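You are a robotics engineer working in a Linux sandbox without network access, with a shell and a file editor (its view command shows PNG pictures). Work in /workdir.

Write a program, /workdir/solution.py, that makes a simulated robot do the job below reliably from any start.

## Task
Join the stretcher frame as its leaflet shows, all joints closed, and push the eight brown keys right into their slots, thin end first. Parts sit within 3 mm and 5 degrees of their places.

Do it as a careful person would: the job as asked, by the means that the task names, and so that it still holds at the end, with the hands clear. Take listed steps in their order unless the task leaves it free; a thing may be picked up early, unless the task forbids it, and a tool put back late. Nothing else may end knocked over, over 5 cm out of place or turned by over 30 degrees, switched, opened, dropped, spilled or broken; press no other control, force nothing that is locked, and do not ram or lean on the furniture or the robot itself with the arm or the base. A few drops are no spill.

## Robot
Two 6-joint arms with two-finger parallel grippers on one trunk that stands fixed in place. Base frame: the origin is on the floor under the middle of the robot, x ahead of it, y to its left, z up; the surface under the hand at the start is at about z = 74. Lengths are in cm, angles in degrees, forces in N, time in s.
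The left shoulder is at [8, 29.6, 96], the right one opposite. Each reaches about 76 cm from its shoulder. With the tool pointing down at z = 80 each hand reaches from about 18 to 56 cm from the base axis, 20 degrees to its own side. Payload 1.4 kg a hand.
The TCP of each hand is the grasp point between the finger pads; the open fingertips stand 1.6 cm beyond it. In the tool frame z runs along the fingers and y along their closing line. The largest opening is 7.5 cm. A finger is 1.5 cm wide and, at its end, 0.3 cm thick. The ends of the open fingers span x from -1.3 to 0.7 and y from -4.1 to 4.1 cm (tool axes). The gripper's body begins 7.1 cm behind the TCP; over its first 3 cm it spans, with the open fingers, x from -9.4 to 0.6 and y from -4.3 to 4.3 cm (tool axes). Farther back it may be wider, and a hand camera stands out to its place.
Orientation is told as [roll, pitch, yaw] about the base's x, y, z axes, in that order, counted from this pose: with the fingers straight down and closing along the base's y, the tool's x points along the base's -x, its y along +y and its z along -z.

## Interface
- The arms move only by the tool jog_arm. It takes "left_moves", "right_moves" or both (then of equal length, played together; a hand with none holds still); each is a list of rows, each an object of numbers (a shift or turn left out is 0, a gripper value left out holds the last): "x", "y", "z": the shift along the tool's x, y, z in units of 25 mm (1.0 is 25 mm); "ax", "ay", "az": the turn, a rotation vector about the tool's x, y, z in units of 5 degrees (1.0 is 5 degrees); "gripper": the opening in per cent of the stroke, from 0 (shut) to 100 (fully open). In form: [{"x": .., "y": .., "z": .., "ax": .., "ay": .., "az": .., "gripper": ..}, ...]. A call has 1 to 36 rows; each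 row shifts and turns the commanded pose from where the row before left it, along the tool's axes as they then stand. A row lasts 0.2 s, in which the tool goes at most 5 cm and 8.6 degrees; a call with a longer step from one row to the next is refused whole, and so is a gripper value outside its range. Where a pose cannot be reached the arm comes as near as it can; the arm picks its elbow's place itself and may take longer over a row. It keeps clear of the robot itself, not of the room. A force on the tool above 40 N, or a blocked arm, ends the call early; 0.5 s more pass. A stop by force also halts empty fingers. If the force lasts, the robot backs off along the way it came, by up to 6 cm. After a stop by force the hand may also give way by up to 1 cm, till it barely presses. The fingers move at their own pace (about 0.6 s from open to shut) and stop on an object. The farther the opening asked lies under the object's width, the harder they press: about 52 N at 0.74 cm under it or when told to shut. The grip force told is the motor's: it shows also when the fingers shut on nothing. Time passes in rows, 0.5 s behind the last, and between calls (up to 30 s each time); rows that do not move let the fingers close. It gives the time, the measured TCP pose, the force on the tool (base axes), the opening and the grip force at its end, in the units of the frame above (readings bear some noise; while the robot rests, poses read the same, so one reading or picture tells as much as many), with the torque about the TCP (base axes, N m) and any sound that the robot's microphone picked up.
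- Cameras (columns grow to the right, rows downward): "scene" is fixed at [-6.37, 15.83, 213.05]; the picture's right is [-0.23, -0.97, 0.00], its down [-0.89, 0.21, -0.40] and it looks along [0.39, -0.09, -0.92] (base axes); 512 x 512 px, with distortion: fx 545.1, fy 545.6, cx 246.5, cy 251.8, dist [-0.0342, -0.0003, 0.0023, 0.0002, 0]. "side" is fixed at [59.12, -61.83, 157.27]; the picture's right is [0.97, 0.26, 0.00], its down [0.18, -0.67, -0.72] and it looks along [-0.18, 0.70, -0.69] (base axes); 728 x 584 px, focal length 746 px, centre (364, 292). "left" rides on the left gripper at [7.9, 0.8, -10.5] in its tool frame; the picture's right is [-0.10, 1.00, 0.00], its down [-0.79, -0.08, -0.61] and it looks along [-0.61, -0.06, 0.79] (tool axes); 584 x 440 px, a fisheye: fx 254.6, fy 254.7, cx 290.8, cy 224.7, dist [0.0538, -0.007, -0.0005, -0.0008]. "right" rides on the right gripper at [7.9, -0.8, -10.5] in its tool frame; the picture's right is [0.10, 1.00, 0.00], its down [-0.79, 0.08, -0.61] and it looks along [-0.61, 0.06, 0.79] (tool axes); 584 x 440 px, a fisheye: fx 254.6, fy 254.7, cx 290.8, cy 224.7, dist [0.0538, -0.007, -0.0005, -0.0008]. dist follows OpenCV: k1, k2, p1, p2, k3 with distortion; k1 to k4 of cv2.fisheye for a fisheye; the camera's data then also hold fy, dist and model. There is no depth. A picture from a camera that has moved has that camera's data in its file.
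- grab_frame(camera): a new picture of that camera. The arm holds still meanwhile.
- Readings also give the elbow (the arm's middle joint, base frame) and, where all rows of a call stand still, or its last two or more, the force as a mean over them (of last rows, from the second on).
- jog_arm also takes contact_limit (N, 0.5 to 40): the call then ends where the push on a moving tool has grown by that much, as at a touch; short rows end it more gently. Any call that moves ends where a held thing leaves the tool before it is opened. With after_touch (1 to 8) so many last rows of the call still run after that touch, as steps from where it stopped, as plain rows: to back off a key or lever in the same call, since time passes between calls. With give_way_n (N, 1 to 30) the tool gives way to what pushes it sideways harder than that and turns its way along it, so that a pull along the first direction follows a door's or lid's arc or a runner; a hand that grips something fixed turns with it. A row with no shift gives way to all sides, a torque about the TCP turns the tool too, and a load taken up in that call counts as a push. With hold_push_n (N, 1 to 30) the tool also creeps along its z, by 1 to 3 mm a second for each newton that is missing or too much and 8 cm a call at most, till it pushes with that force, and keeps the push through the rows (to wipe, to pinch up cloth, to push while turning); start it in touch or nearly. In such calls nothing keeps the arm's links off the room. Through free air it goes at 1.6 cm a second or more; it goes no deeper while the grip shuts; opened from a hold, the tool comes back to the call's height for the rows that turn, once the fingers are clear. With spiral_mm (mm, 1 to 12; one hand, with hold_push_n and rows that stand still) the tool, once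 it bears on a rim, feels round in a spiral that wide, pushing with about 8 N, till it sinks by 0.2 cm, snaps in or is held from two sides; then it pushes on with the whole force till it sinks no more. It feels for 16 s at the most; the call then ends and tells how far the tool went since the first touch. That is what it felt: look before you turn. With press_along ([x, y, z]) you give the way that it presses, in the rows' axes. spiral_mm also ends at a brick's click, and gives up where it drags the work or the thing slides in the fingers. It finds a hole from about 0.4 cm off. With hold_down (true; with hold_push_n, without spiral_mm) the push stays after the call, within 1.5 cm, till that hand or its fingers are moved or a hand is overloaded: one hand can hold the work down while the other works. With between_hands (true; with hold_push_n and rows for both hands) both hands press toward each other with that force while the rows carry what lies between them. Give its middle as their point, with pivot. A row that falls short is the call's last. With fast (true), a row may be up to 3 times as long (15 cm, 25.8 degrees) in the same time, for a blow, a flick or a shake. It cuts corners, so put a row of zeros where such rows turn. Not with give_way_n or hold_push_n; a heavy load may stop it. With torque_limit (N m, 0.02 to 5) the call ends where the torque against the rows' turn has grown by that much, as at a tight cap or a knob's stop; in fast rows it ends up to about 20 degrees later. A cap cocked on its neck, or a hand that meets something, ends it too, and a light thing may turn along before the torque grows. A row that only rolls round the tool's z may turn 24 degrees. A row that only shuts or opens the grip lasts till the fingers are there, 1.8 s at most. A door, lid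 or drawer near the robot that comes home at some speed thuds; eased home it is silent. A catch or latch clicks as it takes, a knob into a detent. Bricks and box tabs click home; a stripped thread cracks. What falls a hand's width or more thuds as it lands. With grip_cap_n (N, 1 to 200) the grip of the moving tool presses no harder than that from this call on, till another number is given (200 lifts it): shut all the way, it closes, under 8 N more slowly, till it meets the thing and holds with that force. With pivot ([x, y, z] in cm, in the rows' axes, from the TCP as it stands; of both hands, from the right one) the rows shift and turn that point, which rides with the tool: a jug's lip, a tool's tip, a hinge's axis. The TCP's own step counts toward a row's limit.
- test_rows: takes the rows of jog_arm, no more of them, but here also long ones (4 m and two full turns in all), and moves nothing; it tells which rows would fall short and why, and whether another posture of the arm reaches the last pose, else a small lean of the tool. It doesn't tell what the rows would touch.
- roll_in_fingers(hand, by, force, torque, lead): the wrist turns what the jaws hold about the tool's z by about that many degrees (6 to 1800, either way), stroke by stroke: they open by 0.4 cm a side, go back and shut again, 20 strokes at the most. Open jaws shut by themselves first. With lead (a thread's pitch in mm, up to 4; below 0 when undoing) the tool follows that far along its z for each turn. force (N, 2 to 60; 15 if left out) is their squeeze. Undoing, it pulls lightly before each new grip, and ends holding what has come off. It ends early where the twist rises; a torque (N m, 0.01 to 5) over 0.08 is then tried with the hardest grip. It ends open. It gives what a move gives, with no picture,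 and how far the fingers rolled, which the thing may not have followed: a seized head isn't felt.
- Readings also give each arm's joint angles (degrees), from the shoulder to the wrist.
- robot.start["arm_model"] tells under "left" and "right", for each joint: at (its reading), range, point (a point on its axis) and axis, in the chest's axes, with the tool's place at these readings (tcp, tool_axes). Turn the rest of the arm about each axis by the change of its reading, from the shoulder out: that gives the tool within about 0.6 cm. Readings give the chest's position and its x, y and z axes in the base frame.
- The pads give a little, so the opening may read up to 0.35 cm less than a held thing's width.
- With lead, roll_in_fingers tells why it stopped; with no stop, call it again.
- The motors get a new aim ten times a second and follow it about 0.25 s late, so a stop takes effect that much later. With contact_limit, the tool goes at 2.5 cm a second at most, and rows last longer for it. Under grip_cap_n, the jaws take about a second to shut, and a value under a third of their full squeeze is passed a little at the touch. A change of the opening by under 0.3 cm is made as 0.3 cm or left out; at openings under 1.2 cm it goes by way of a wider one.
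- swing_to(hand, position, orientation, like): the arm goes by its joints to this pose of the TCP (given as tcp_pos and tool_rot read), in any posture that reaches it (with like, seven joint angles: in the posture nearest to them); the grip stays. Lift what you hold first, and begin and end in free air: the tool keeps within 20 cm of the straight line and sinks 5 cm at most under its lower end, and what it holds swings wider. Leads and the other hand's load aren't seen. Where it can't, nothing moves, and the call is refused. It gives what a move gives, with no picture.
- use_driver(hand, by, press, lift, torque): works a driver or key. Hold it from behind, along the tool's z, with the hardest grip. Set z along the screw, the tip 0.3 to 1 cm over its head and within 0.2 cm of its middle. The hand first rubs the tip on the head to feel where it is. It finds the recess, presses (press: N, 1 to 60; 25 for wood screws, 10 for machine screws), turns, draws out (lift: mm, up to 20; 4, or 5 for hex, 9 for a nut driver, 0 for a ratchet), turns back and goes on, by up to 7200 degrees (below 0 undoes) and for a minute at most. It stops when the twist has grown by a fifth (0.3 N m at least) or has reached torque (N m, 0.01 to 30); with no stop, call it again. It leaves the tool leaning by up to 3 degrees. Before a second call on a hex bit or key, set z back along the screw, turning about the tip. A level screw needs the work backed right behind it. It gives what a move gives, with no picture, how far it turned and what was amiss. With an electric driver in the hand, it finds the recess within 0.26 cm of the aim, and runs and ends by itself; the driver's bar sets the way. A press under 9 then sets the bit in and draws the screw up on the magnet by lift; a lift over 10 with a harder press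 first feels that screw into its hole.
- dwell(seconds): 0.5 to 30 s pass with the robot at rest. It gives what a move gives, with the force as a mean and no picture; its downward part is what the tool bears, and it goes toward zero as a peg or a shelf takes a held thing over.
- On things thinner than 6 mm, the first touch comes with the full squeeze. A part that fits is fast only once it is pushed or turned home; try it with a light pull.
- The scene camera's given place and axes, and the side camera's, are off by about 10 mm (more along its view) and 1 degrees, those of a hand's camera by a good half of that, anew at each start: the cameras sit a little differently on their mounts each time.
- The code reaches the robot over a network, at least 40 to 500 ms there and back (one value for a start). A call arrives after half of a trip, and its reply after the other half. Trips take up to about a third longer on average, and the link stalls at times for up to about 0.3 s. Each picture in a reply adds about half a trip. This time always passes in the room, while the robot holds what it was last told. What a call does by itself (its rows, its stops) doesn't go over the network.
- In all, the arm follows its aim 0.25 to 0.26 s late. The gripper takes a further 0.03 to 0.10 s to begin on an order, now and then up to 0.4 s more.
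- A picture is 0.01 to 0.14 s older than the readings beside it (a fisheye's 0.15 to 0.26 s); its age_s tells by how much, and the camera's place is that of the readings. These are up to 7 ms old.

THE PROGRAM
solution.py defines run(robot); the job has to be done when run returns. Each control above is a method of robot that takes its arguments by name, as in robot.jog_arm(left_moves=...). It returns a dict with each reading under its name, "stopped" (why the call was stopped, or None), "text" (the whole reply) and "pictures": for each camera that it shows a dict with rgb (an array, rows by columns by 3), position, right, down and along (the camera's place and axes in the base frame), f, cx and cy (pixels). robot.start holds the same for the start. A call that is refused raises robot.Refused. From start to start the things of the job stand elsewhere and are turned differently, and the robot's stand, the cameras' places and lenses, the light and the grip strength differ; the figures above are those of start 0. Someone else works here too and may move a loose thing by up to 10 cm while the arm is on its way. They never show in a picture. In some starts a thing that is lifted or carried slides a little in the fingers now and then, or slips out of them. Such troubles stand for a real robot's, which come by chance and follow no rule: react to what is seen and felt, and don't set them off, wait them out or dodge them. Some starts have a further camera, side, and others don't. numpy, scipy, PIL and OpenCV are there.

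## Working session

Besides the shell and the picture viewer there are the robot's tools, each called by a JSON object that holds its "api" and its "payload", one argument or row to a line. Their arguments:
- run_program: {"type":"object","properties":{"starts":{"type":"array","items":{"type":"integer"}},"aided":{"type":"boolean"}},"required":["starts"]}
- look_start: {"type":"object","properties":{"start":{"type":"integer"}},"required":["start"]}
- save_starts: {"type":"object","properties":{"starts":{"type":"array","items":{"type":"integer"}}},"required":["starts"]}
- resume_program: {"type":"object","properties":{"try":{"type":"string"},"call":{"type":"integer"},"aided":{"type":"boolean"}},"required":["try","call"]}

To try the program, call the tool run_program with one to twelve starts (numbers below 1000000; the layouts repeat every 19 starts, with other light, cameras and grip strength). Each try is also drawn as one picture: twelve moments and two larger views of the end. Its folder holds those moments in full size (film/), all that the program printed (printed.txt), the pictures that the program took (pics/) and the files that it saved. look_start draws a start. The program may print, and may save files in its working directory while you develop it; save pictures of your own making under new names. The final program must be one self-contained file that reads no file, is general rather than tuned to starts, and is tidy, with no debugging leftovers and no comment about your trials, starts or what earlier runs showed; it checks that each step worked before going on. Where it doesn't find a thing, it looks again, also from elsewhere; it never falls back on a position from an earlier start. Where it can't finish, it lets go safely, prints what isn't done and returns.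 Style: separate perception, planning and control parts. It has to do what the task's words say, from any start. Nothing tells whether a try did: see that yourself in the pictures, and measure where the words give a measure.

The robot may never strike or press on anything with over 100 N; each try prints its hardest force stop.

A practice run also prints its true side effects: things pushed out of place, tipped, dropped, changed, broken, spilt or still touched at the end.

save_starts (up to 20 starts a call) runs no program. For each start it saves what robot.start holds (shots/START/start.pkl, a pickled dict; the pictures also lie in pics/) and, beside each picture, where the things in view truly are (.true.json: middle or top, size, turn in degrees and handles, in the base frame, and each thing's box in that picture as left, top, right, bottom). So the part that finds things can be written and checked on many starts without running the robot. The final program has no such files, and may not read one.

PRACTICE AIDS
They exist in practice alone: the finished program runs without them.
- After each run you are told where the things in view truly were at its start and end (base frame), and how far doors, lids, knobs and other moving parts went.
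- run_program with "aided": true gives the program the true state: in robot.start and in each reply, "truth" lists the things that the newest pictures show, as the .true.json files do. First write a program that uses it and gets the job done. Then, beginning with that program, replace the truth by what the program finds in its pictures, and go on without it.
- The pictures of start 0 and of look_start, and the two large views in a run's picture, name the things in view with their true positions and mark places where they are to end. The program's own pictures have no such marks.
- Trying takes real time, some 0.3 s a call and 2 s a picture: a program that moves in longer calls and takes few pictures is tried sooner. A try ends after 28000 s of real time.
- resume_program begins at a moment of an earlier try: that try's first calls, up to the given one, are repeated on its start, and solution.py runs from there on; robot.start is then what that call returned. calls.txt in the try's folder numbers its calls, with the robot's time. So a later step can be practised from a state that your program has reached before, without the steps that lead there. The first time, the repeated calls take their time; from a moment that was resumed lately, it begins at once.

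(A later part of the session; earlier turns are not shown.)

```bash
cd /workdir && cat src/40_world.py src/65_frame.py
```

```text
# ======================================================================================
# Perception: one Kalman filter over the arms' errors, the fixed camera and the parts
# ======================================================================================


class Thing(Body):
    """A part that the filter follows. While it rides in a hand (holder) or in a bar (host), grip is its pose there."""

    def __init__(self, shape, state):
        super().__init__(shape, None)
        self.state = state
        self.lost = True
        self.holder = self.host = self.grip = None
        self.facing = 0.0       # evidence that its holes face the way that its pose says
        self.narrow = 0.0       # evidence that it is the brace
        self.stamp = 0.0        # evidence that it bears the stamp
        self.tumbled = False    # it may have rolled over since it was last in a hand

    @property
    def base(self):
        """The frame that it rides in, if any."""
        return self.holder.tool if self.holder else self.host.pose if self.host else None


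class HandModel:
    """Where a tool truly is, as a linear function of unknown joint offsets, sag, play and mounting errors."""

    SPREAD = np.concatenate([[0.8, 0.8, 0.8, 1.6, 1.6, 1.6],      # joint offsets
                             [0.05, 0.06, 0.3, 0.3],              # sag under gravity
                             [0.04] * 6,                          # play
                             [0.15, 0.15, 0.15, 0.3, 0.3, 0.3],   # tool
                             [1.0, 1.0, 0.3, 0.2, 0.2, 0.9],      # arm's base
                             [0.06, 0.06],                        # link lengths
                             [0.05, 0.05, 0.04, 0.1, 0.1, 0.1]])  # what changes from place to place

    def __init__(self, kinematics):
        self.kinematics = kinematics
        self.values = np.zeros(len(self.SPREAD))
        self.values[10:16] = -0.06
        self.play = np.zeros(6)
        self.joints = self.reading = self.state = None
        self.mount = self.lens = None
        self.opening = 7.5

    def follow(self, joints):
        """Notes on which side of its play each joint lies."""
        if self.joints is not None:
            self.play = np.clip(self.play + (joints - self.joints) / 0.1, -1, 1)
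        self.joints = joints

    def effects(self, reading, joints):
        _, axes, points = self.kinematics.forward(joints)
        tcp, matrix = reading[:3, 3], reading[:3, :3]
        turns = np.vstack([np.radians(np.cross(axes, tcp - points).T), axes.T])
        loads = (((points[1] + points[2]) / 2, 1.3, 1), ((points[2] + points[3]) / 2, 1.0, 2),
                 (points[4], 0.6, 3), (apply(reading, (-4, 0, -10)), 1.0, 5))
        torque = [sum(mass * axes[j] @ np.cross(centre - points[j], -0.0981 * UP)
                      for centre, mass, last in loads if j <= last) for j in range(1, 5)]
        links = np.vstack([unit(np.diff(points[1:4], axis=0)).T, np.zeros((3, 2))])
        return np.hstack([turns, turns[:, 1:5] * torque, turns * self.play, both(matrix),
                          lever(tcp - points[0]), links, np.eye(6)])

    @property
    def tool(self):
        return nudged(self.reading, self.effects(self.reading, self.joints) @ self.values)

    def tool_at(self, joints):
        reading = self.kinematics.forward(joints)[0]
        return nudged(reading, self.effects(reading, joints) @ self.values)

    def reading_for(self, tool):
        """The reading at which the tool will truly have this pose."""
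        reading = tool
        for _ in range(3):
            joints = self.kinematics.solve(reading)
            joints[2] = max(joints[2], 20.0)
            reading = nudged(tool, -self.effects(reading, joints) @ self.values)
        return reading

    def joints_for(self, tools):
        """About the joint angles that will be read at these true poses."""
        base = self.kinematics.base
        stand = nudged(pose(base), self.values[22:28]) @ pose(-base)
        mount = nudged(pose(), self.values[16:22])
        return self.kinematics.solve(inverse(stand) @ tools @ inverse(mount)) - self.values[:6]

    def margins(self, tools):
        return self.kinematics.margin(self.joints_for(tools))

    def bulk(self):
        """Rough shapes of the whole arm, to know what it hides from other cameras."""
        _, _, points = self.kinematics.forward(self.joints)
        tool = self.tool
        bodies = [Body(gripper_shape(round(self.opening, 1), 0.3), tool, traced=False),
                  Body(WRIST_SHAPE, tool, traced=False)]
        for a, b in zip(points[1:3], points[2:4]):
            x = unit(b - a)
            y = unit(np.cross(UP, x))
            bodies.append(Body(LINK_SHAPE, pose((a + b) / 2, np.stack([x, y, np.cross(x, y)], 1)), traced=False))
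        return bodies


WRIST_SHAPE = Shape([(box(-11, 2, -6, 6, -28, -12) + box(0, 10, -2.5, 2.5, -16, -8.5), UNKNOWN)], 5.0)
LINK_SHAPE = Shape([(box(-17, 17, -4.5, 4.5, -5, 5), UNKNOWN)], 5.0)


class World:
    """What is believed about the arms and the parts, with one joint covariance."""

    def __init__(self, start):
        self.covariance = np.zeros((0, 0))
        chest = pose(start["chest position"], Rotation.from_matrix(np.array(start["chest axes"]).T).as_matrix())
        self.hands = {name: HandModel(Kinematics(start["arm_model"][name], chest)) for name in HANDS}
        for hand in self.hands.values():
            hand.state = self.extend(spread_of(*hand.SPREAD))
        self.scene_pose = View(start["pictures"]["scene"]).pose
        self.scene_state = self.extend(spread_of(0.8, 0.8, 1.3, 0.7, 0.7, 0.7))
        self.all = [Thing(shape, self.extend(np.zeros((6, 6))))
                    for shape in [RACK] + [LONG] * 2 + [SHORT] * 3 + [KEY] * 8]
        self.rack, self.longs, self.pieces, self.keys = self.all[0], self.all[1:3], self.all[3:6], self.all[6:]
        self.read(start)
        for name in HANDS:
            self.calibrate_mount(name, start["pictures"][name])

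    @property
    def things(self):
        return [thing for thing in self.all if not thing.lost and not (thing.host and thing.host.lost)]

    def extend(self, block):
        old, new = len(self.covariance), len(block)
        self.covariance = np.pad(self.covariance, (0, new))
        self.covariance[old:, old:] = block
        return slice(old, old + new)

    def read(self, readings):
        """Takes in the readings after a move."""
        for name, hand in self.hands.items():
            turn = Rotation.from_euler("xyz", readings[name + "_tool_rot"], degrees=True).as_matrix()
            reading = pose(readings[name + "_tcp_pos"], turn @ TOOL_DOWN)
            if hand.reading is not None:
                step = difference(reading, hand.reading)
                kept = np.exp(-norm(step[:3]) / 8 - norm(step[3:]) / 25)
                local = slice(hand.state.stop - 6, hand.state.stop)
                hand.values[-6:] *= kept
                self.covariance[local] *= kept
                self.covariance[:, local] *= kept
                self.covariance[local, local] += (1 - kept ** 2) * spread_of(*hand.SPREAD[-6:])
            joints = hand.kinematics.solve(reading)
            if joints[2] < 22:
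                joints = np.array(readings[name + "_joint angles"])[hand.kinematics.used]
            hand.reading, hand.opening = reading, readings[name + "_grip_width"]
            hand.follow(joints)
        self.carry()

    def carry(self):
        for thing in self.things:
            if thing.grip is not None:
                thing.pose = thing.base @ thing.grip

    def shift(self, things, step):
        for thing in things:
            thing.pose = shifted(thing.pose, step)
        self.carry()

    def through_hand(self, hand, point):
        """How the state moves a frame that rides on a tool."""
        rows = np.zeros((6, len(self.covariance)))
        rows[:, hand.state] = lever(point - hand.tool[:3, 3]) @ hand.effects(hand.reading, hand.joints)
        return rows

    def through_base(self, thing):
        """How the state moves a thing by moving what it rides in."""
        if thing.holder:
            return self.through_hand(thing.holder, thing.pose[:3, 3])
        return lever(thing.pose[:3, 3] - thing.host.pose[:3, 3]) @ self.dependence(thing.host)

    def dependence(self, thing):
        """How the state moves a thing."""
        if thing.grip is None:
            return np.eye(len(self.covariance))[thing.state]
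        rows = self.through_base(thing)
        rows[:, thing.state] = both(thing.base[:3, :3])
        return rows

    def deviation(self, thing):
        rows = self.dependence(thing)
        return np.sqrt(np.diag(rows @ self.covariance @ rows.T))

    def restate(self, thing, rows):
        change = np.eye(len(self.covariance))
        change[thing.state] = rows
        self.covariance = change @ self.covariance @ change.T

    def attach(self, thing, hand=None, bar=None):
        """From now on the thing moves with the hand, or with the bar."""
        rows = self.dependence(thing)
        thing.holder, thing.host = hand, bar
        self.restate(thing, both(thing.base[:3, :3].T) @ (rows - self.through_base(thing)))
        thing.grip = inverse(thing.base) @ thing.pose

    def seat(self, thing, spread):
        """The pads have closed on a thing: they centre it between them and turn it parallel to them."""
        grip = thing.grip
        middle = apply(grip, apply(inverse(grip), (0, 0, 1)) * (1, 0, 0))
        turn = np.degrees(np.cross(grip[:3, 1], (0, np.sign(grip[1, 1]), 0)))
        thing.grip = pose(middle * (1, 0, 1), rot(turn)) @ pose(-middle) @ grip
        self.carry()
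        self.loosen([thing], spread + np.abs(np.r_[middle * (0, 0.3, 0), 0.3 * turn]), thing.holder.tool)

    def detach(self, thing):
        self.restate(thing, self.dependence(thing))
        thing.holder = thing.host = thing.grip = None

    def lose(self, thing):
        thing.tumbled |= thing.holder is not None and thing.shape is not KEY
        self.detach(thing)
        thing.lost = True

    def tie(self, key, bar, where, spread):
        """A key is known to have this pose by its place in a bar."""
        self.put(key, where, np.zeros(6))
        key.host, key.grip = bar, inverse(bar.pose) @ where
        self.loosen([key], spread, where)

    def loosen(self, things, spread, frame=None):
        """The things may have moved together by this spread, told in a frame (else about their middle)."""
        if frame is None:
            frame = pose(np.mean([t.pose[:3, 3] for t in things], 0))
        effect = np.zeros((len(self.covariance), 6))
        for thing in things:
            axes = np.eye(3) if thing.grip is None else thing.base[:3, :3].T
            effect[thing.state] = both(axes) @ lever(thing.pose[:3, 3] - frame[:3, 3]) @ both(frame[:3, :3])
        self.covariance += effect @ spread_of(*spread) @ effect.T

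    def put(self, thing, where, spread):
        """Forgets what was known of a loose thing's pose and takes this one."""
        self.covariance[thing.state] = self.covariance[:, thing.state] = 0
        self.covariance[thing.state, thing.state] = spread_of(*spread)
        thing.holder = thing.host = thing.grip = None
        thing.pose, thing.lost = where, False
        self.carry()

    def correct(self, step):
        for hand in self.hands.values():
            hand.values += step[hand.state]
        self.scene_pose = nudged(self.scene_pose, step[self.scene_state])
        for thing in self.things:
            if thing.grip is None:
                thing.pose = nudged(thing.pose, step[thing.state])
            else:
                thing.grip = nudged(thing.grip, step[thing.state])
        self.carry()

    def measure(self, rows, surprise, spread):
        """Takes in a direct measurement: rows times the state's error is surprise."""
        gain = self.covariance @ rows.T @ np.linalg.inv(rows @ self.covariance @ rows.T + spread_of(*spread))
        self.covariance = self.covariance - gain @ rows @ self.covariance
        self.correct(gain @ surprise)

    def rest(self, things, height):
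        """These things lie level at this height."""
        for thing in things:
            surprise = difference(level(thing.pose, height), thing.pose)[2:5]
            self.measure(self.dependence(thing)[2:5], surprise, (0.005, 0.05, 0.05))

    def calibrate_mount(self, name, picture):
        """Finds how the hand's camera sits on the tool from the outline of the fingers."""
        hand, view = self.hands[name], View(picture)
        fingers = Body(gripper_shape(round(hand.opening, 1)), inverse(view.pose) @ hand.reading, rides=True)
        fit(view, [fingers], [fingers], spread_of(0.5, 0.5, 0.7, 0.3, 0.3, 0.3), (25, 15, 8, 4, 2, 2))
        hand.mount, hand.lens = inverse(fingers.pose), view

    def view_of(self, camera, picture):
        """The picture as a view, with the bodies that hide things from it."""
        view = View(picture)
        view.hand, view.colours = self.hands.get(camera), Colours(view)
        view.covers = [body for name, hand in self.hands.items() if name != camera for body in hand.bulk()]
        if view.hand:
            fingers = gripper_shape(round(view.hand.opening, 1), 0.05)
            view.covers.append(Body(fingers, inverse(view.hand.mount), rides=True, traced=False))
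        self.update(view)
        return view

    def update(self, view):
        """Gives a view its camera's pose, how the state moves that, and the bodies, all as now believed."""
        self.carry()
        if view.hand:
            view.pose = view.hand.tool @ view.hand.mount
            view.rows = self.through_hand(view.hand, view.pose[:3, 3])
        else:
            view.pose, view.rows = self.scene_pose, np.eye(len(self.covariance))[self.scene_state]
        view.bodies = self.things + view.covers

    def first_guess(self, view):
        """The camera's pose, searched for widely if it is only roughly known against the things."""
        loose = [thing for thing in self.things if not (thing.host or thing).holder]
        pivot = view.hand.tool[:3, 3] if view.hand else view.pose[:3, 3]
        sways = []
        for thing in loose:
            rows = (lever(pivot - view.pose[:3, 3]) @ view.rows
                    - lever(pivot - thing.pose[:3, 3]) @ self.dependence(thing))
            sways.append(np.sqrt(np.diag(rows @ self.covariance @ rows.T)))
        sway = np.min(sways, 0) if sways else np.zeros(6)
        if not view.hand or sway.max() < 0.5:
            return view.pose
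        return inverse(align(view, view.bodies, loose, 1.3 * sway, pivot)) @ view.pose

    def observe(self, view, things, wary=True):
        """Takes in what a view shows of these things. Gives those that should show but don't fit."""
        self.update(view)
        believed = {thing: thing.pose for thing in [view] + self.things}
        guess = view.pose = self.first_guess(view)
        for thing in self.things:
            thing.traced = thing in things
        counts = np.bincount(Outline(view, view.bodies).body, minlength=len(view.bodies)) if things else ()
        seen = [thing for thing, count in zip(self.things, counts) if count >= 6]
        misfits, eased = [], []
        while seen:
            for thing in self.things:
                thing.traced = thing in seen
            view.pose, free = guess, [view] + seen
            rows = np.vstack([view.rows] + [self.dependence(thing) for thing in seen])
            noise = np.array((0.012, 0.012, 0.008, 0.08, 0.08, 0.08)) * (1 if view.hand else 4)
            prior = rows @ self.covariance @ rows.T + spread_of(*[0.01] * 3, *[0.03] * 3, *np.tile(noise, len(seen)))
            after, view.outline = fit(view, view.bodies, free, prior, (12, 8, 5, 3, 2) if view.hand else (5, 3, 2, 2),
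                                      [believed[thing] for thing in free])
            step = np.concatenate([difference(thing.pose, believed[thing]) for thing in free])
            for thing in seen:
                thing.pose = believed[thing]
            poor = [thing for thing in seen if thing.share < self.least_share(view, thing, wary)]
            moved = self.most_moved(seen, prior, step)
            if poor:
                misfits += poor
                seen = [thing for thing in seen if thing not in poor]
            elif moved and moved not in eased:
                eased.append(moved)
                self.unsettle(moved)
            else:
                gain = self.covariance @ rows.T @ np.linalg.inv(prior)
                self.covariance = self.covariance - gain @ (prior - after) @ gain.T
                self.covariance = (self.covariance + self.covariance.T) / 2
                self.correct(gain @ step)
                break
        view.seen += seen
        self.update(view)
        return misfits

    def unsettle(self, thing):
        """A thing may have moved in the ways that are open to it."""
        if thing.holder:
            self.loosen([thing], (0.4, 0.04, 0.4, 0.4, 3, 3 if thing.shape is KEY else 0.4), thing.holder.tool)
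        elif thing.host:
            self.loosen([thing], (0.4, 0.1, 0.02, 0.3, 1, 3), thing.pose)
        else:
            self.loosen([thing], (0.5, 0.5, 0, 0, 0, 4))

    @staticmethod
    def least_share(view, thing, wary):
        """How much of a thing's outline must be found for the fit to count; a bar that has slid still fits in part."""
        if not view.hand:
            return 0.35
        return 0.75 if wary and thing.holder and thing.shape is not KEY else 0.55

    @staticmethod
    def most_moved(things, prior, step):
        """The thing, if any, whose own motion explains a surprise far beyond what the prior allows."""
        weights = np.linalg.inv(prior)
        pull, gains = weights @ step, []
        for k, thing in enumerate(things, 1):
            own = 6 * k + (np.arange(6) if thing.holder else np.array([0, 1, 5]))
            gains.append(pull[own] @ np.linalg.solve(weights[np.ix_(own, own)], pull[own]))
        return things[int(np.argmax(gains))] if max(gains) > 40 else None


ENTERED = TENON_LENGTH - 0.3        # a joint that is open less than this has its tenon in its mortise

Misfit = namedtuple("Misfit", "aside gap turn")


class Frame:
    """How far the frame is joined, judged from the believed poses."""

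    def __init__(self, world):
        self.world, self.keys = world, world.keys
        self.closing, self.stamped = sorted(world.longs, key=lambda bar: bar.stamp)
        *shorts, brace = sorted(world.pieces, key=lambda piece: piece.shape.kind is BRACE)
        self.homes = {}
        for bars, choices in ((shorts, itertools.permutations(SHORT_HOMES)), ([brace], zip(BRACE_HOMES))):
            self.homes.update(zip(bars, min(choices, key=lambda homes: sum(map(self.distance, bars, homes)))))
        self.pieces = list(self.homes)
        self.homes[self.closing] = CLOSING_HOME
        self.slots = slots_of([self.stamped, self.closing], sorted(shorts, key=lambda bar: self.homes[bar][0, 3]))

    def distance(self, bar, home):
        step = difference(bar.pose, self.stamped.pose @ home)
        return np.sqrt(norm(step[:2]) + 0.15 * abs(step[5]))

    def place_of(self, bar, gap):
        """A bar's pose this far from home."""
        return level(self.stamped.pose, BAR_Z) @ shifted(self.homes[bar], (0, gap, 0))

    def misfit(self, bar):
        return Misfit(*difference(inverse(self.stamped.pose) @ bar.pose, self.homes[bar])[[0, 1, 5]])

    def lined_up(self, bar, most_gap):
        aside, gap, turn = self.misfit(bar)
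        return abs(aside) < 1.5 and -0.6 < gap < most_gap and abs(turn) < 8

    def gap_at(self, piece):
        """How far the joints at a piece's two ends are open together."""
        _, gap, turn = self.misfit(self.closing)
        return gap + np.radians(turn) * self.homes[piece][0, 3]

    def entered(self, bar):
        """Whether the tenons of all joints that this bar closes are in their mortises."""
        if bar is not self.closing:
            return self.lined_up(bar, ENTERED)
        return self.lined_up(bar, 2 * ENTERED) and all(
            self.entered(piece) and self.gap_at(piece) - self.misfit(piece).gap < ENTERED for piece in self.pieces)

    def tenons(self, piece):
        """How far a piece's tenons lie aside of their mortises: at the stamped bar and at the closing bar."""
        aside, _, turn = self.misfit(piece)
        swing = np.radians(turn) * (SHORT_HALF + TENON_LENGTH)
        return aside + swing, aside - swing

    def astray(self):
        """The piece, if any, whose free tenon the closing bar would miss."""
        far = {piece: self.tenons(piece)[1] for piece in self.pieces}
        worst = max(far, key=lambda piece: abs(far[piece] - np.median([0, *far.values()])))
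        if max(far.values()) - min(far.values()) > 0.22 or abs(far[worst]) > 0.45:
            return worst
        return next((piece for piece in self.pieces if self.misfit(piece).gap > 0.7), None)

    def keep_solid(self):
        """Parts can't lie in each other: moves the believed pieces to between the long bars."""
        for piece in filter(self.entered, self.pieces):
            room = self.gap_at(piece) if self.entered(self.closing) else np.inf
            now = self.misfit(piece).gap
            if not piece.holder:
                self.world.shift([piece], (np.clip(now, 0, max(room, 0)) - now) * self.stamped.pose[:3, 1])

    def mouth(self, bar):
        """The pose from which a bar is slid in: just before the joints that it closes, and in line with them."""
        if bar is not self.closing:
            return self.place_of(bar, TENON_LENGTH + 0.35)
        far = [self.tenons(piece)[1] for piece in self.pieces]
        gap = TENON_LENGTH + 0.35 + max(self.misfit(piece).gap for piece in self.pieces)
        return shifted(self.place_of(bar, gap), (min(far) + max(far)) / 2 * self.stamped.pose[:3, 0])

    def off_line(self, bar):
        """How far a bar's side of the joints that it closes is off their line."""
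        if bar is not self.closing:
            return self.tenons(bar)[0]
        return (bar.pose - self.mouth(bar))[:3, 3] @ self.stamped.pose[:3, 0]

    def widest_gap(self):
        return max(map(self.gap_at, self.pieces))

    def racking(self):
        """How far the closing bar lies aside of its place, judged by how the pieces lean."""
        weights = [self.world.deviation(piece)[5] ** -2 for piece in self.pieces]
        return -np.radians(np.average([self.misfit(piece).turn for piece in self.pieces], weights=weights)) * FRAME_DEPTH

    def openness(self):
        """How far the joined frame is from being shut and square."""
        return max(self.widest_gap(), abs(self.misfit(self.closing).aside))

    def link_pieces(self):
        """The pieces follow the long bars: lays the believed ones between the mortises."""
        aside = self.misfit(self.closing).aside
        for piece in self.pieces:
            home = shifted(self.homes[piece], (aside / 2, np.clip(self.misfit(piece).gap, 0, max(self.gap_at(piece), 0)), 0))
            piece.pose = level(self.stamped.pose, BAR_Z) @ home @ flat(0, 0, 0, -np.degrees(aside / FRAME_DEPTH))
        self.world.carry()

    def key_in(self, slot):
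        return next((key for key in self.keys if key.host is slot.bar and abs(slot.tip_of(key)[1]) < 2), None)

    def depths(self):
        """How deep each slot's key is in it."""
        return np.array([slot.tip_of(key)[0] if key else 0 for slot, key in zip(self.slots, map(self.key_in, self.slots))])

    def bars(self):
        """The bars that are in the frame."""
        return [self.stamped] + list(filter(self.entered, self.homes))
```

```bash
cd /workdir && cat src/50_holds.py src/70_arm.py; cat dev/exp.py
```

```text
# ======================================================================================
# Planning: the frame's layout and the ways to take hold of its parts
# ======================================================================================

FRAME_DEPTH = BAR_WIDTH + 2 * SHORT_HALF        # from the stamped bar's middle to the other long bar's
STAGING_GAP = TENON_LENGTH + 0.6                # how far from home a part is laid down before it is slid in
LEAST_WAIT = FRAME_DEPTH + 2 * STAGING_GAP      # where the other long bar leaves just enough room for that
KEY_HOME, KEY_ENTRY, KEY_READY = 2.4, 1.6, -1.2     # depths of a key's tip in its slot
KEY_CAUGHT = 0.22                                   # a tip that is seen this deep has found its slot
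KEY_HELD = 1.2                                      # from here on the jaws can span the key and its bar
KEY_SPAN = BAR_WIDTH + 2 * KEY_HALF - KEY_HOME
KEY_PINCH = np.array([-2.0, 0, -0.18])          # where the fingertips hold a key
KEY_SLANT = 7.0                                 # the second key of a corner passes the first at this angle

SHALLOW, TIPPING = 1.3, 62.0    # a bar on its side is held this near its top, and let go at this tilt
PALM = lattice(np.linspace(-9.4, 0.6, 11), np.linspace(-4.3, 4.3, 7), [-6.8])       # in the tool frame
LENS = np.array([[7.9, 0.0, -10.5]])
FINGERTIPS = np.array([0.1, 0, 1.6])

# Homes in the stamped bar's frame; the slots of the short bars face inward.
SHORT_HOMES = [flat(side * CORNER_AT, FRAME_DEPTH / 2, 0, side * 90) for side in (1, -1)]
BRACE_HOMES = [flat(0, FRAME_DEPTH / 2, 0, yaw) for yaw in (90, -90)]
CLOSING_HOME = flat(0, FRAME_DEPTH, 0, 180)

Hold = namedtuple("Hold", "tool opening cost skew")
Zone = namedtuple("Zone", "pose half")


class Holds:
    """A family of tool poses in a part's frame, as arrays."""

    def __init__(self, holds):
        self.holds = holds
        self.tools, self.openings, self.costs, self.skews = (np.array(column) for column in zip(*holds))

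    def __getitem__(self, index):
        return self.holds[index]


def tool_at(tip, flip, pitch, skew):
    """The tool with its fingertips about a point: pitched about its closing line, then skewed about the part's x."""
    matrix = rot((skew, 0, 0)) @ rot((0, pitch, 0)) @ rot((0, 0, flip)) @ TOOL_DOWN
    return pose(tip - matrix @ FINGERTIPS, matrix)


def tip_drop(pitch, skew, opening):
    """How far the fingertips' lowest corner lies under their middle."""
    return 0.6 * abs(np.sin(np.radians(pitch))) + (opening / 2 + 0.3) * abs(np.sin(np.radians(skew)))


def headroom(shape, points):
    """How high the lowest of these points that lie over a bar is above it."""
    over = (np.abs(points[:, :2]) < shape.core[:2] + 0.3).all(1)
    return (points[over, 2] - shape.core[2]).min(initial=np.inf)


def bar_hold(shape, depth, at, flip, pitch, skew):
    """A hold with the fingertips this far under a bar's top, or as far as the hand's body and its camera allow.

    A skewed hold bears on the far top edge and low on the near face; the bar then rolls flat against the pads.
    """
    sine, cosine = np.sin(np.radians(abs(skew))), np.cos(np.radians(skew))
    opening = 2 * shape.core[1] * cosine + 2.7 * sine + (1.2 if skew else 1.6)
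    height = shape.core[2] - depth + tip_drop(pitch, skew, opening)
    held = tool_at(np.array([at, 0, height]), flip, pitch, 0)
    lack = max(0.2 - headroom(shape, apply(held, PALM)), 1.8 - headroom(shape, apply(held, LENS)), 0)
    aside = (0.35 - height) * np.tan(np.radians(skew))
    cost = 0.08 * abs(at) + (pitch / 30) ** 2 + (skew / 12) ** 2 + lack
    if depth - lack < (2.6 if skew else min(depth, 2.0)):
        cost = np.inf
    return Hold(tool_at(np.array([at, aside, height + lack]), flip, pitch, skew), opening, cost, skew)


def key_hold(flip, pitch, skew):
    """Keys are held by the head, with the fingertips hardly under their lower face."""
    tip = KEY_PINCH + tip_drop(pitch, 0, 0) * UP
    return Hold(tool_at(tip, flip, pitch, skew), 3.2, (pitch / 9) ** 2 + (skew / 12) ** 2, skew)


@functools.cache
def holds_for(shape):
    """The upright holds on a part, and all holds: those once for each skew, in the same order."""
    if shape is KEY:
        holds = [key_hold(flip, pitch, skew) for skew in (0, 8, -8, 16, -16, 23, -23)
                 for flip in (0, 180) for pitch in (0, 7, -7, 14, -14)]
    else:
        places = (0, 3, -3, 4.5, -4.5) if shape.kind is LONG else (0, 1.5, -1.5, 5, -5)
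        shallow = [SHALLOW] * (shape is not shape.kind)
        holds = [bar_hold(shape, depth, at, flip, pitch, skew) for skew in (0, 8, -8, 15, -15, 21, -21)
                 for depth in [2 * shape.core[2] - (0.5 if skew else 0.7)] + shallow for at in places for flip in (0, 180)
                 for pitch in (0, 12, -12, 24, -24, 35, -35, 45, -45)]
    return Holds([hold for hold in holds if not hold.skew]), Holds(holds)


@functools.cache
def hooks_for(shape):
    """Shut fingers laid over a bar's far top edge, or a tenon's, to draw it nearer."""
    edges = [(at, *shape.core[1:], flip) for flip in (0, 180)
             for at in ((0, 6, -6, 12, -12, 18, -18) if shape.kind is LONG else (0, 5.5, -5.5))]
    if shape.kind is not LONG:
        edges += [(at, *shape.corners[1, :, 1:].max(0), flip) for at, flip in ((8.3, 0), (-8.3, 180))]
    hooks = []
    for (at, half, top, flip), side, lean, pitch in itertools.product(edges, (1, -1), range(30, 63, 4),
                                                                      (0, 15, -15, 30, -30)):
        tool = tool_at(np.array([at, side * half, top]), flip, pitch, side * lean)
        tool = tool @ pose((0, 0.45 * np.sign(tool[2, 1]), 1.0))
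        if headroom(shape, apply(tool, HAND_POINTS[HAND_POINTS[:, 2] < -1])) > 0.15:
            cost = (lean / 30) ** 2 + (pitch / 30) ** 2 + 0.06 * (shape.core[0] - abs(at))
            hooks.append(Hold(tool, 0.0, cost, side * lean))
    return Holds(hooks)


@functools.cache
def key_touches():
    """Shut fingertips set on a key, to drag it."""
    return Holds([Hold(tool_at(np.array([at, 0, KEY_THICK / 2]), flip, pitch, skew), 0.0,
                       abs(at) + (pitch / 15) ** 2 + (skew / 15) ** 2, skew)
                  for at, flip, pitch, skew in lattice((0, -1.6, 1.6), range(0, 360, 45), (0, 15, -15), (0, 15, -15))])


def tipped(shape, side, angle):
    """How a bar moves, in its own frame, as it is tipped to one side over its lower edge."""
    edge = shape.core * (0, side, -1)
    return pose(edge, rot((-side * angle, 0, 0))) @ pose(-edge)


@functools.cache
def squeezes_for(corner):
    """Jaws across a key that is home and its bar, in the key's frame; corner is the side of a key to keep clear of."""
    holds = []
    for flip, pitch, skew in itertools.product((90, -90), (0, 12, -12, 22, -22), (0, 7, -7, 13, -13)):
        turn = flat(0, 0, 0, 90)
        tool = turn @ tool_at(np.zeros(3), flip - 90, pitch, skew)
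        if tool[1, 0] * corner < 0 and tool[1, 2] * corner < -0.01:
            continue
        aside = -corner * (0.25 if tool[1, 0] * corner > 0 else 0.5)
        inner = -KEY_SPAN / 2 * tool[2, 1] * np.sign(tool[0, 1])
        tool = shifted(tool, (KEY_SPAN / 2 - KEY_HALF, aside, tip_drop(pitch, 0, 0) - 0.55 - inner))
        holds.append(Hold(tool, 7.5, (pitch / 15) ** 2 + (skew / 7) ** 2 + abs(aside), skew))
    return Holds(holds)


class Slot:
    """A key slot. corner is the side, in the key's frame, on which the corner's first key stands (0: it is the first)."""

    def __init__(self, bar, at):
        self.bar, self.at = bar, at
        self.corner = np.sign(at) if bar.shape is SHORT else 0

    def key_at(self, depth, slanted=False):
        """The pose of a key whose tip is this deep in the slot."""
        tip = flat(self.at, BAR_WIDTH / 2 - depth, 0, -90 + slanted * self.corner * KEY_SLANT)
        return self.bar.pose @ tip @ pose((-KEY_HALF, 0, 0))

    def tip_of(self, key):
        """Where a key's tip is: its depth, and how far it is to the side and above."""
        return apply(inverse(self.key_at(0)) @ key.pose, (KEY_HALF, 0, 0)) - (KEY_HALF, 0, 0)

    def tilt_of(self, key):
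        """How far a key is pitched against the slot."""
        return abs(np.degrees(np.arcsin(key.pose[:3, 0] @ self.bar.pose[:3, 2])))

    def meets(self, key):
        """Whether a key's tip is at the slot's mouth or beyond it."""
        depth, aside, above = self.tip_of(key)
        return -0.5 < depth < KEY_HOME + 0.7 and abs(aside) < 1.2 and abs(above) < 0.9

    def holds(self, key):
        """Whether a key is so far in the slot that it stays there by itself."""
        depth, aside, above = self.tip_of(key)
        in_line = abs(aside - 0.2 * self.corner) < 0.45 and abs(above) < 0.45 and self.tilt_of(key) < 7
        return KEY_HELD < depth < KEY_HOME + 0.7 and in_line


def slots_of(longs, shorts):
    """The eight slots in the leaflet's order."""
    return ([Slot(bar, side * LONG_SLOT_AT) for bar in longs for side in (1, -1)]
            + [Slot(bar, side * SHORT_SLOT_AT) for bar in shorts for side in (1, -1)])


@functools.cache
def footprint(shape):
    """Points that cover a part's underside."""
    points = []
    for block in shape.corners[shape.material != HOLE]:
        (x0, y0, z), (x1, y1, _) = block.min(0), block.max(0)
        points.append(lattice(np.linspace(x0, x1, int((x1 - x0) / 1.3) + 2), (y0, 0, y1), [z]))
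    return np.vstack(points)


def zones_at(shape, where, margin=0.3):
    """The areas that must be free to lay a bar down at this pose: its own, and that of the fingers."""
    return [Zone(where, shape.half[:2] + margin), Zone(where, np.array([5.5, 3.6]) + margin)]


def within(points, zones):
    """For each row of points, whether any of them lies in a zone."""
    hit = np.zeros(points.shape[:-2], bool)
    for zone in zones:
        hit |= (np.abs(apply(inverse(zone.pose), points)[..., :2]) < zone.half).all(-1).any(-1)
    return hit


# ======================================================================================
# Control: one arm
# ======================================================================================

FULL_OPENING, FULL_FORCE = 7.5, 200.0
LEAST_ELBOW = 33.0


class Arm:
    """Moves one tool to true poses; it keeps track of the pose that the motors are told to hold."""

    def __init__(self, robot, world, name):
        self.robot, self.world, self.name = robot, world, name
        self.model = world.hands[name]
        self.command = self.model.reading

    @property
    def tool(self):
        return self.model.tool

    @property
    def opening(self):
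        return self.model.opening

    @property
    def lead(self):
        """How far the command lies from where the arm has got to."""
        return difference(self.command, self.model.reading)

    @property
    def load(self):
        return next((thing for thing in self.world.things if thing.holder is self.model), None)

    def send(self, rows, **options):
        """Plays rows; it is a setback if the arm stops early or falls short."""
        for first in range(0, len(rows), 36):
            try:
                reply = self.robot.jog_arm(**{self.name + "_moves": rows[first:first + 36]}, **options)
            except self.robot.Refused as refusal:
                self.command = self.model.reading
                raise Setback(f"a move was refused: {refusal}") from refusal
            self.world.read(reply)
            short = [key for key in reply if "out of reach" in key and any("az" in row for row in rows)]
            stopped = reply["stopped"] or next(iter(short), None)
            if stopped:
                self.command = self.model.reading
                raise Setback(stopped)

    def play(self, commands, speed, turn, opening=None, **options):
        """Takes the command smoothly through a list of poses, at most speed cm and turn degrees a row."""
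        knots = [self.command] + commands
        elbows = self.model.kinematics.solve(np.array(knots))[:, 2]
        if elbows[1:].min() < min(LEAST_ELBOW, elbows[0] - 0.5):
            raise Setback("the arm would be stretched")
        steps = [difference(b, a) for a, b in zip(knots, knots[1:])]
        marks = np.cumsum([0] + [max(norm(s[:3]) / speed, norm(s[3:]) / turn, 1e-6) for s in steps])
        count = int(np.ceil(marks[-1] + min(marks[-1], 3.0)))
        pace = np.minimum(np.minimum(np.arange(1, count + 1), np.arange(count, 0, -1)), 4.0)
        rows, last = [], self.command
        for mark in np.cumsum(pace) / pace.sum() * marks[-1]:
            k = min(np.searchsorted(marks, mark), len(steps)) - 1
            now = nudged(knots[k], steps[k] * (mark - marks[k]) / (marks[k + 1] - marks[k]))
            local = inverse(last) @ now
            values = np.r_[local[:3, 3] / 2.5, rot_vector(local[:3, :3]) / 5.0]
            rows.append(dict(zip(("x", "y", "z", "ax", "ay", "az"), map(float, values))))
            last = now
        if opening is not None:
            rows[0]["gripper"], options["grip_cap_n"] = 100 * min(opening / FULL_OPENING, 1.0), FULL_FORCE
        self.command = commands[-1]
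        self.send(rows, **options)

    def move(self, *tools, speed=3.0, turn=7.0, **options):
        """Goes through true tool poses in free air, on straight lines."""
        if norm(self.lead[:3]) > 0.6 or norm(self.lead[3:]) > 2.0:
            self.command = self.model.reading
        self.play([self.model.reading_for(tool) for tool in tools], speed, turn, **options)

    def nudge(self, step, speed=1.0, **options):
        """Shifts and turns the command by a step in the base frame."""
        self.play([nudged(self.command, np.r_[step, np.zeros(6 - len(step))])], speed, 3.0, **options)

    def steer(self, tool, speed=1.0, shift=0.06, turn=0.5, tries=3, **options):
        """Goes straight to a true pose close by, and works off what the joints' friction leaves.

        The wrist sticks in small turns, which would shift the tool; so these are left out.
        """
        wanted = self.model.reading_for(tool)
        for share in [1.0] + [0.85] * (tries - 1):
            left = difference(wanted, self.model.reading)
            left[3:] *= norm(left[3:]) >= turn
            if norm(left[:3]) < shift and not left[3:].any():
                break
            self.nudge(share * left, speed, **options)

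    def shove(self, step, onward=np.zeros(3)):
        """Shifts the tool over the bench against friction: the command goes ahead till the readings have followed.

        In the direction onward the tool may overshoot; it isn't drawn back.
        """
        end = self.model.reading[:3, 3] + step
        for _ in range(14):
            left = (end - self.model.reading[:3, 3]) * (1, 1, 0)
            left -= min(left @ onward, 0) * onward
            if norm(left) < 0.06 or norm(self.lead[:3]) > 4:
                break
            self.nudge(unit(left) * min(norm(left) + 0.04, 0.5), 0.25)

    def press_to(self, floor, depth):
        """Tells the tool to be under a height as read; the depth holds at 40 cm from the base, nearer the arm is stiffer."""
        radius = norm(self.command[:2, 3] - self.model.kinematics.base[:2])
        self.nudge((floor - depth * min(radius / 40, 1) - self.command[2, 3]) * UP, 0.3)

    def relax(self):
        """Takes back most of the push with which the hand leans on something."""
        lead = self.lead[:3]
        if norm(lead) > 0.25:
            self.nudge(-lead * (1 - 0.15 / norm(lead)))

    def wiggle(self, step, swing, strokes):
        """Shifts the command slowly while it swings up and down, the last time to the side that swing names."""
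        swings = [swing * (-1) ** k for k in reversed(range(strokes))] + [0.0]
        self.play([shifted(self.command, step * k / len(swings) + swing * UP) for k, swing in enumerate(swings, 1)], 0.17, 3.0)

    def grip(self, opening, force=FULL_FORCE):
        """Sets the opening; with opening 0 it squeezes with that force. Gives the opening reached."""
        row = {"gripper": 100 * min(opening / FULL_OPENING, 1.0)}
        self.send([row] + [{"x": 0.0}] * (5 if force < FULL_FORCE else 1), grip_cap_n=force)
        return self.opening


_enter=Skills.enter
RNG=np.random.default_rng(int(time.time()*1000)%100000)
MODES=dict(L=(3.0,.32,6,0),F=(12.0,.32,6,0),G=(25.0,.45,6,0),X=(12.0,.38,12,.45))
DONE=set()
def tr_rel(key,slot):
    try:
        T=SPY.truth
        k=min([x for x in T if 'canvas key' in x['name']],key=lambda x:norm(x['centre']-key.pose[:3,3]))
        b=min([x for x in T if 'stretcher bar' in x['name']],key=lambda x:norm(x['centre']-slot.bar.pose[:3,3]))
        return f"TK {k['centre']} {k['yaw']} TB {b['centre']} {b['yaw']}"
    except Exception as e: return repr(e)
def enter(self,arm,frame,slot):
    key=arm.load;tag=(nm(slot.bar),slot.at)
    if slot.tip_of(key)[0]<0 and tag not in DONE and (slot.corner or slot.at>0):
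        DONE.add(tag)
        ready=slot.key_at(KEY_READY,True)
        arm.steer(shifted(ready,(key.pose[2,3]-ready[2,3])*UP)@inverse(key.grip),shift=0.15,turn=1,tries=2)
        self.descend(arm,ready@inverse(key.grip),0.15)
        for mode in list(RNG.permutation(list(MODES)))+list(RNG.permutation(list(MODES))):
            force,swing,strokes,lat=MODES[mode]
            arm.grip(0,force);self.look_at_load(arm)
            if norm(apply(inverse(key.grip),FINGERTIPS)-KEY_PINCH)>0.55 or slot.tilt_of(key)>4.5: say('XSTOP shifted');break
            off=(RNG.uniform(-.28,.28),0.05+RNG.uniform(-.35,.35))
            step=self.aim(arm,slot,off);pre=slot.tip_of(key);p0=key.pose.copy();g0=key.grip.copy();t0=tr_rel(key,slot)
            arm.nudge(step,0.2)
            way,side=slot.key_at(0)[:3,0],slot.key_at(0)[:3,1]
            if not lat: self.advance(arm,frame,slot,way,swing,strokes)
            else:
                ks=np.arange(1,strokes+2);sw=np.r_[[swing*(-1)**k for k in reversed(range(strokes))],0]
                ahead=np.interp(ks,(0,3,strokes+1),(0,.55,1.0));la=lat*np.interp(ks,(0,3,5,9,11,strokes+1),(0,0,1,-1,0,0))
                arm.play([shifted(arm.command,a*way+s*UP+l*side) for a,s,l in zip(ahead,sw,la)],0.2,3.0)
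                self.jolt(frame);self.world.loosen([slot.bar],(0,0.2,0,0,0,0.6),slot.bar.pose)
                self.world.loosen([key],(0.05,0.02,0.05,0.5,2,0.5),arm.tool);self.eyes.look(arm.name);self.check_grip(arm)
            post=slot.tip_of(key);dg=difference(key.grip,g0);t1=tr_rel(key,slot);end=post
            if post[0]>KEY_CAUGHT and RNG.random()<0.35:
                arm.grip(0,LIGHT_GRIP);self.follow_slot(arm,frame,slot);end=slot.tip_of(key)
            say('TRIAL',json.dumps(dict(mode=str(mode),arm=arm.name,slot=tag,corner=float(slot.corner),off=list(map(float,off)),pre=pre.round(2).tolist(),post=post.round(2).tolist(),end=end.round(2).tolist(),follow=end is not post,
                dg=dg.round(2).tolist(),tilt=round(float(slot.tilt_of(key)),1),open=round(float(frame.openness()),2),t0=t0,t1=t1,n=SPY.n,w=arm.opening,way=way.round(3).tolist())))
            arm.grip(0,LIGHT_GRIP) if end[0]>KEY_CAUGHT and force>3 and end is post else None
            self.draw_out(arm,slot)
            if frame.openness()>1.0: say('XSTOP open');break
    return _enter(self,arm,frame,slot)
Skills.enter=enter
```

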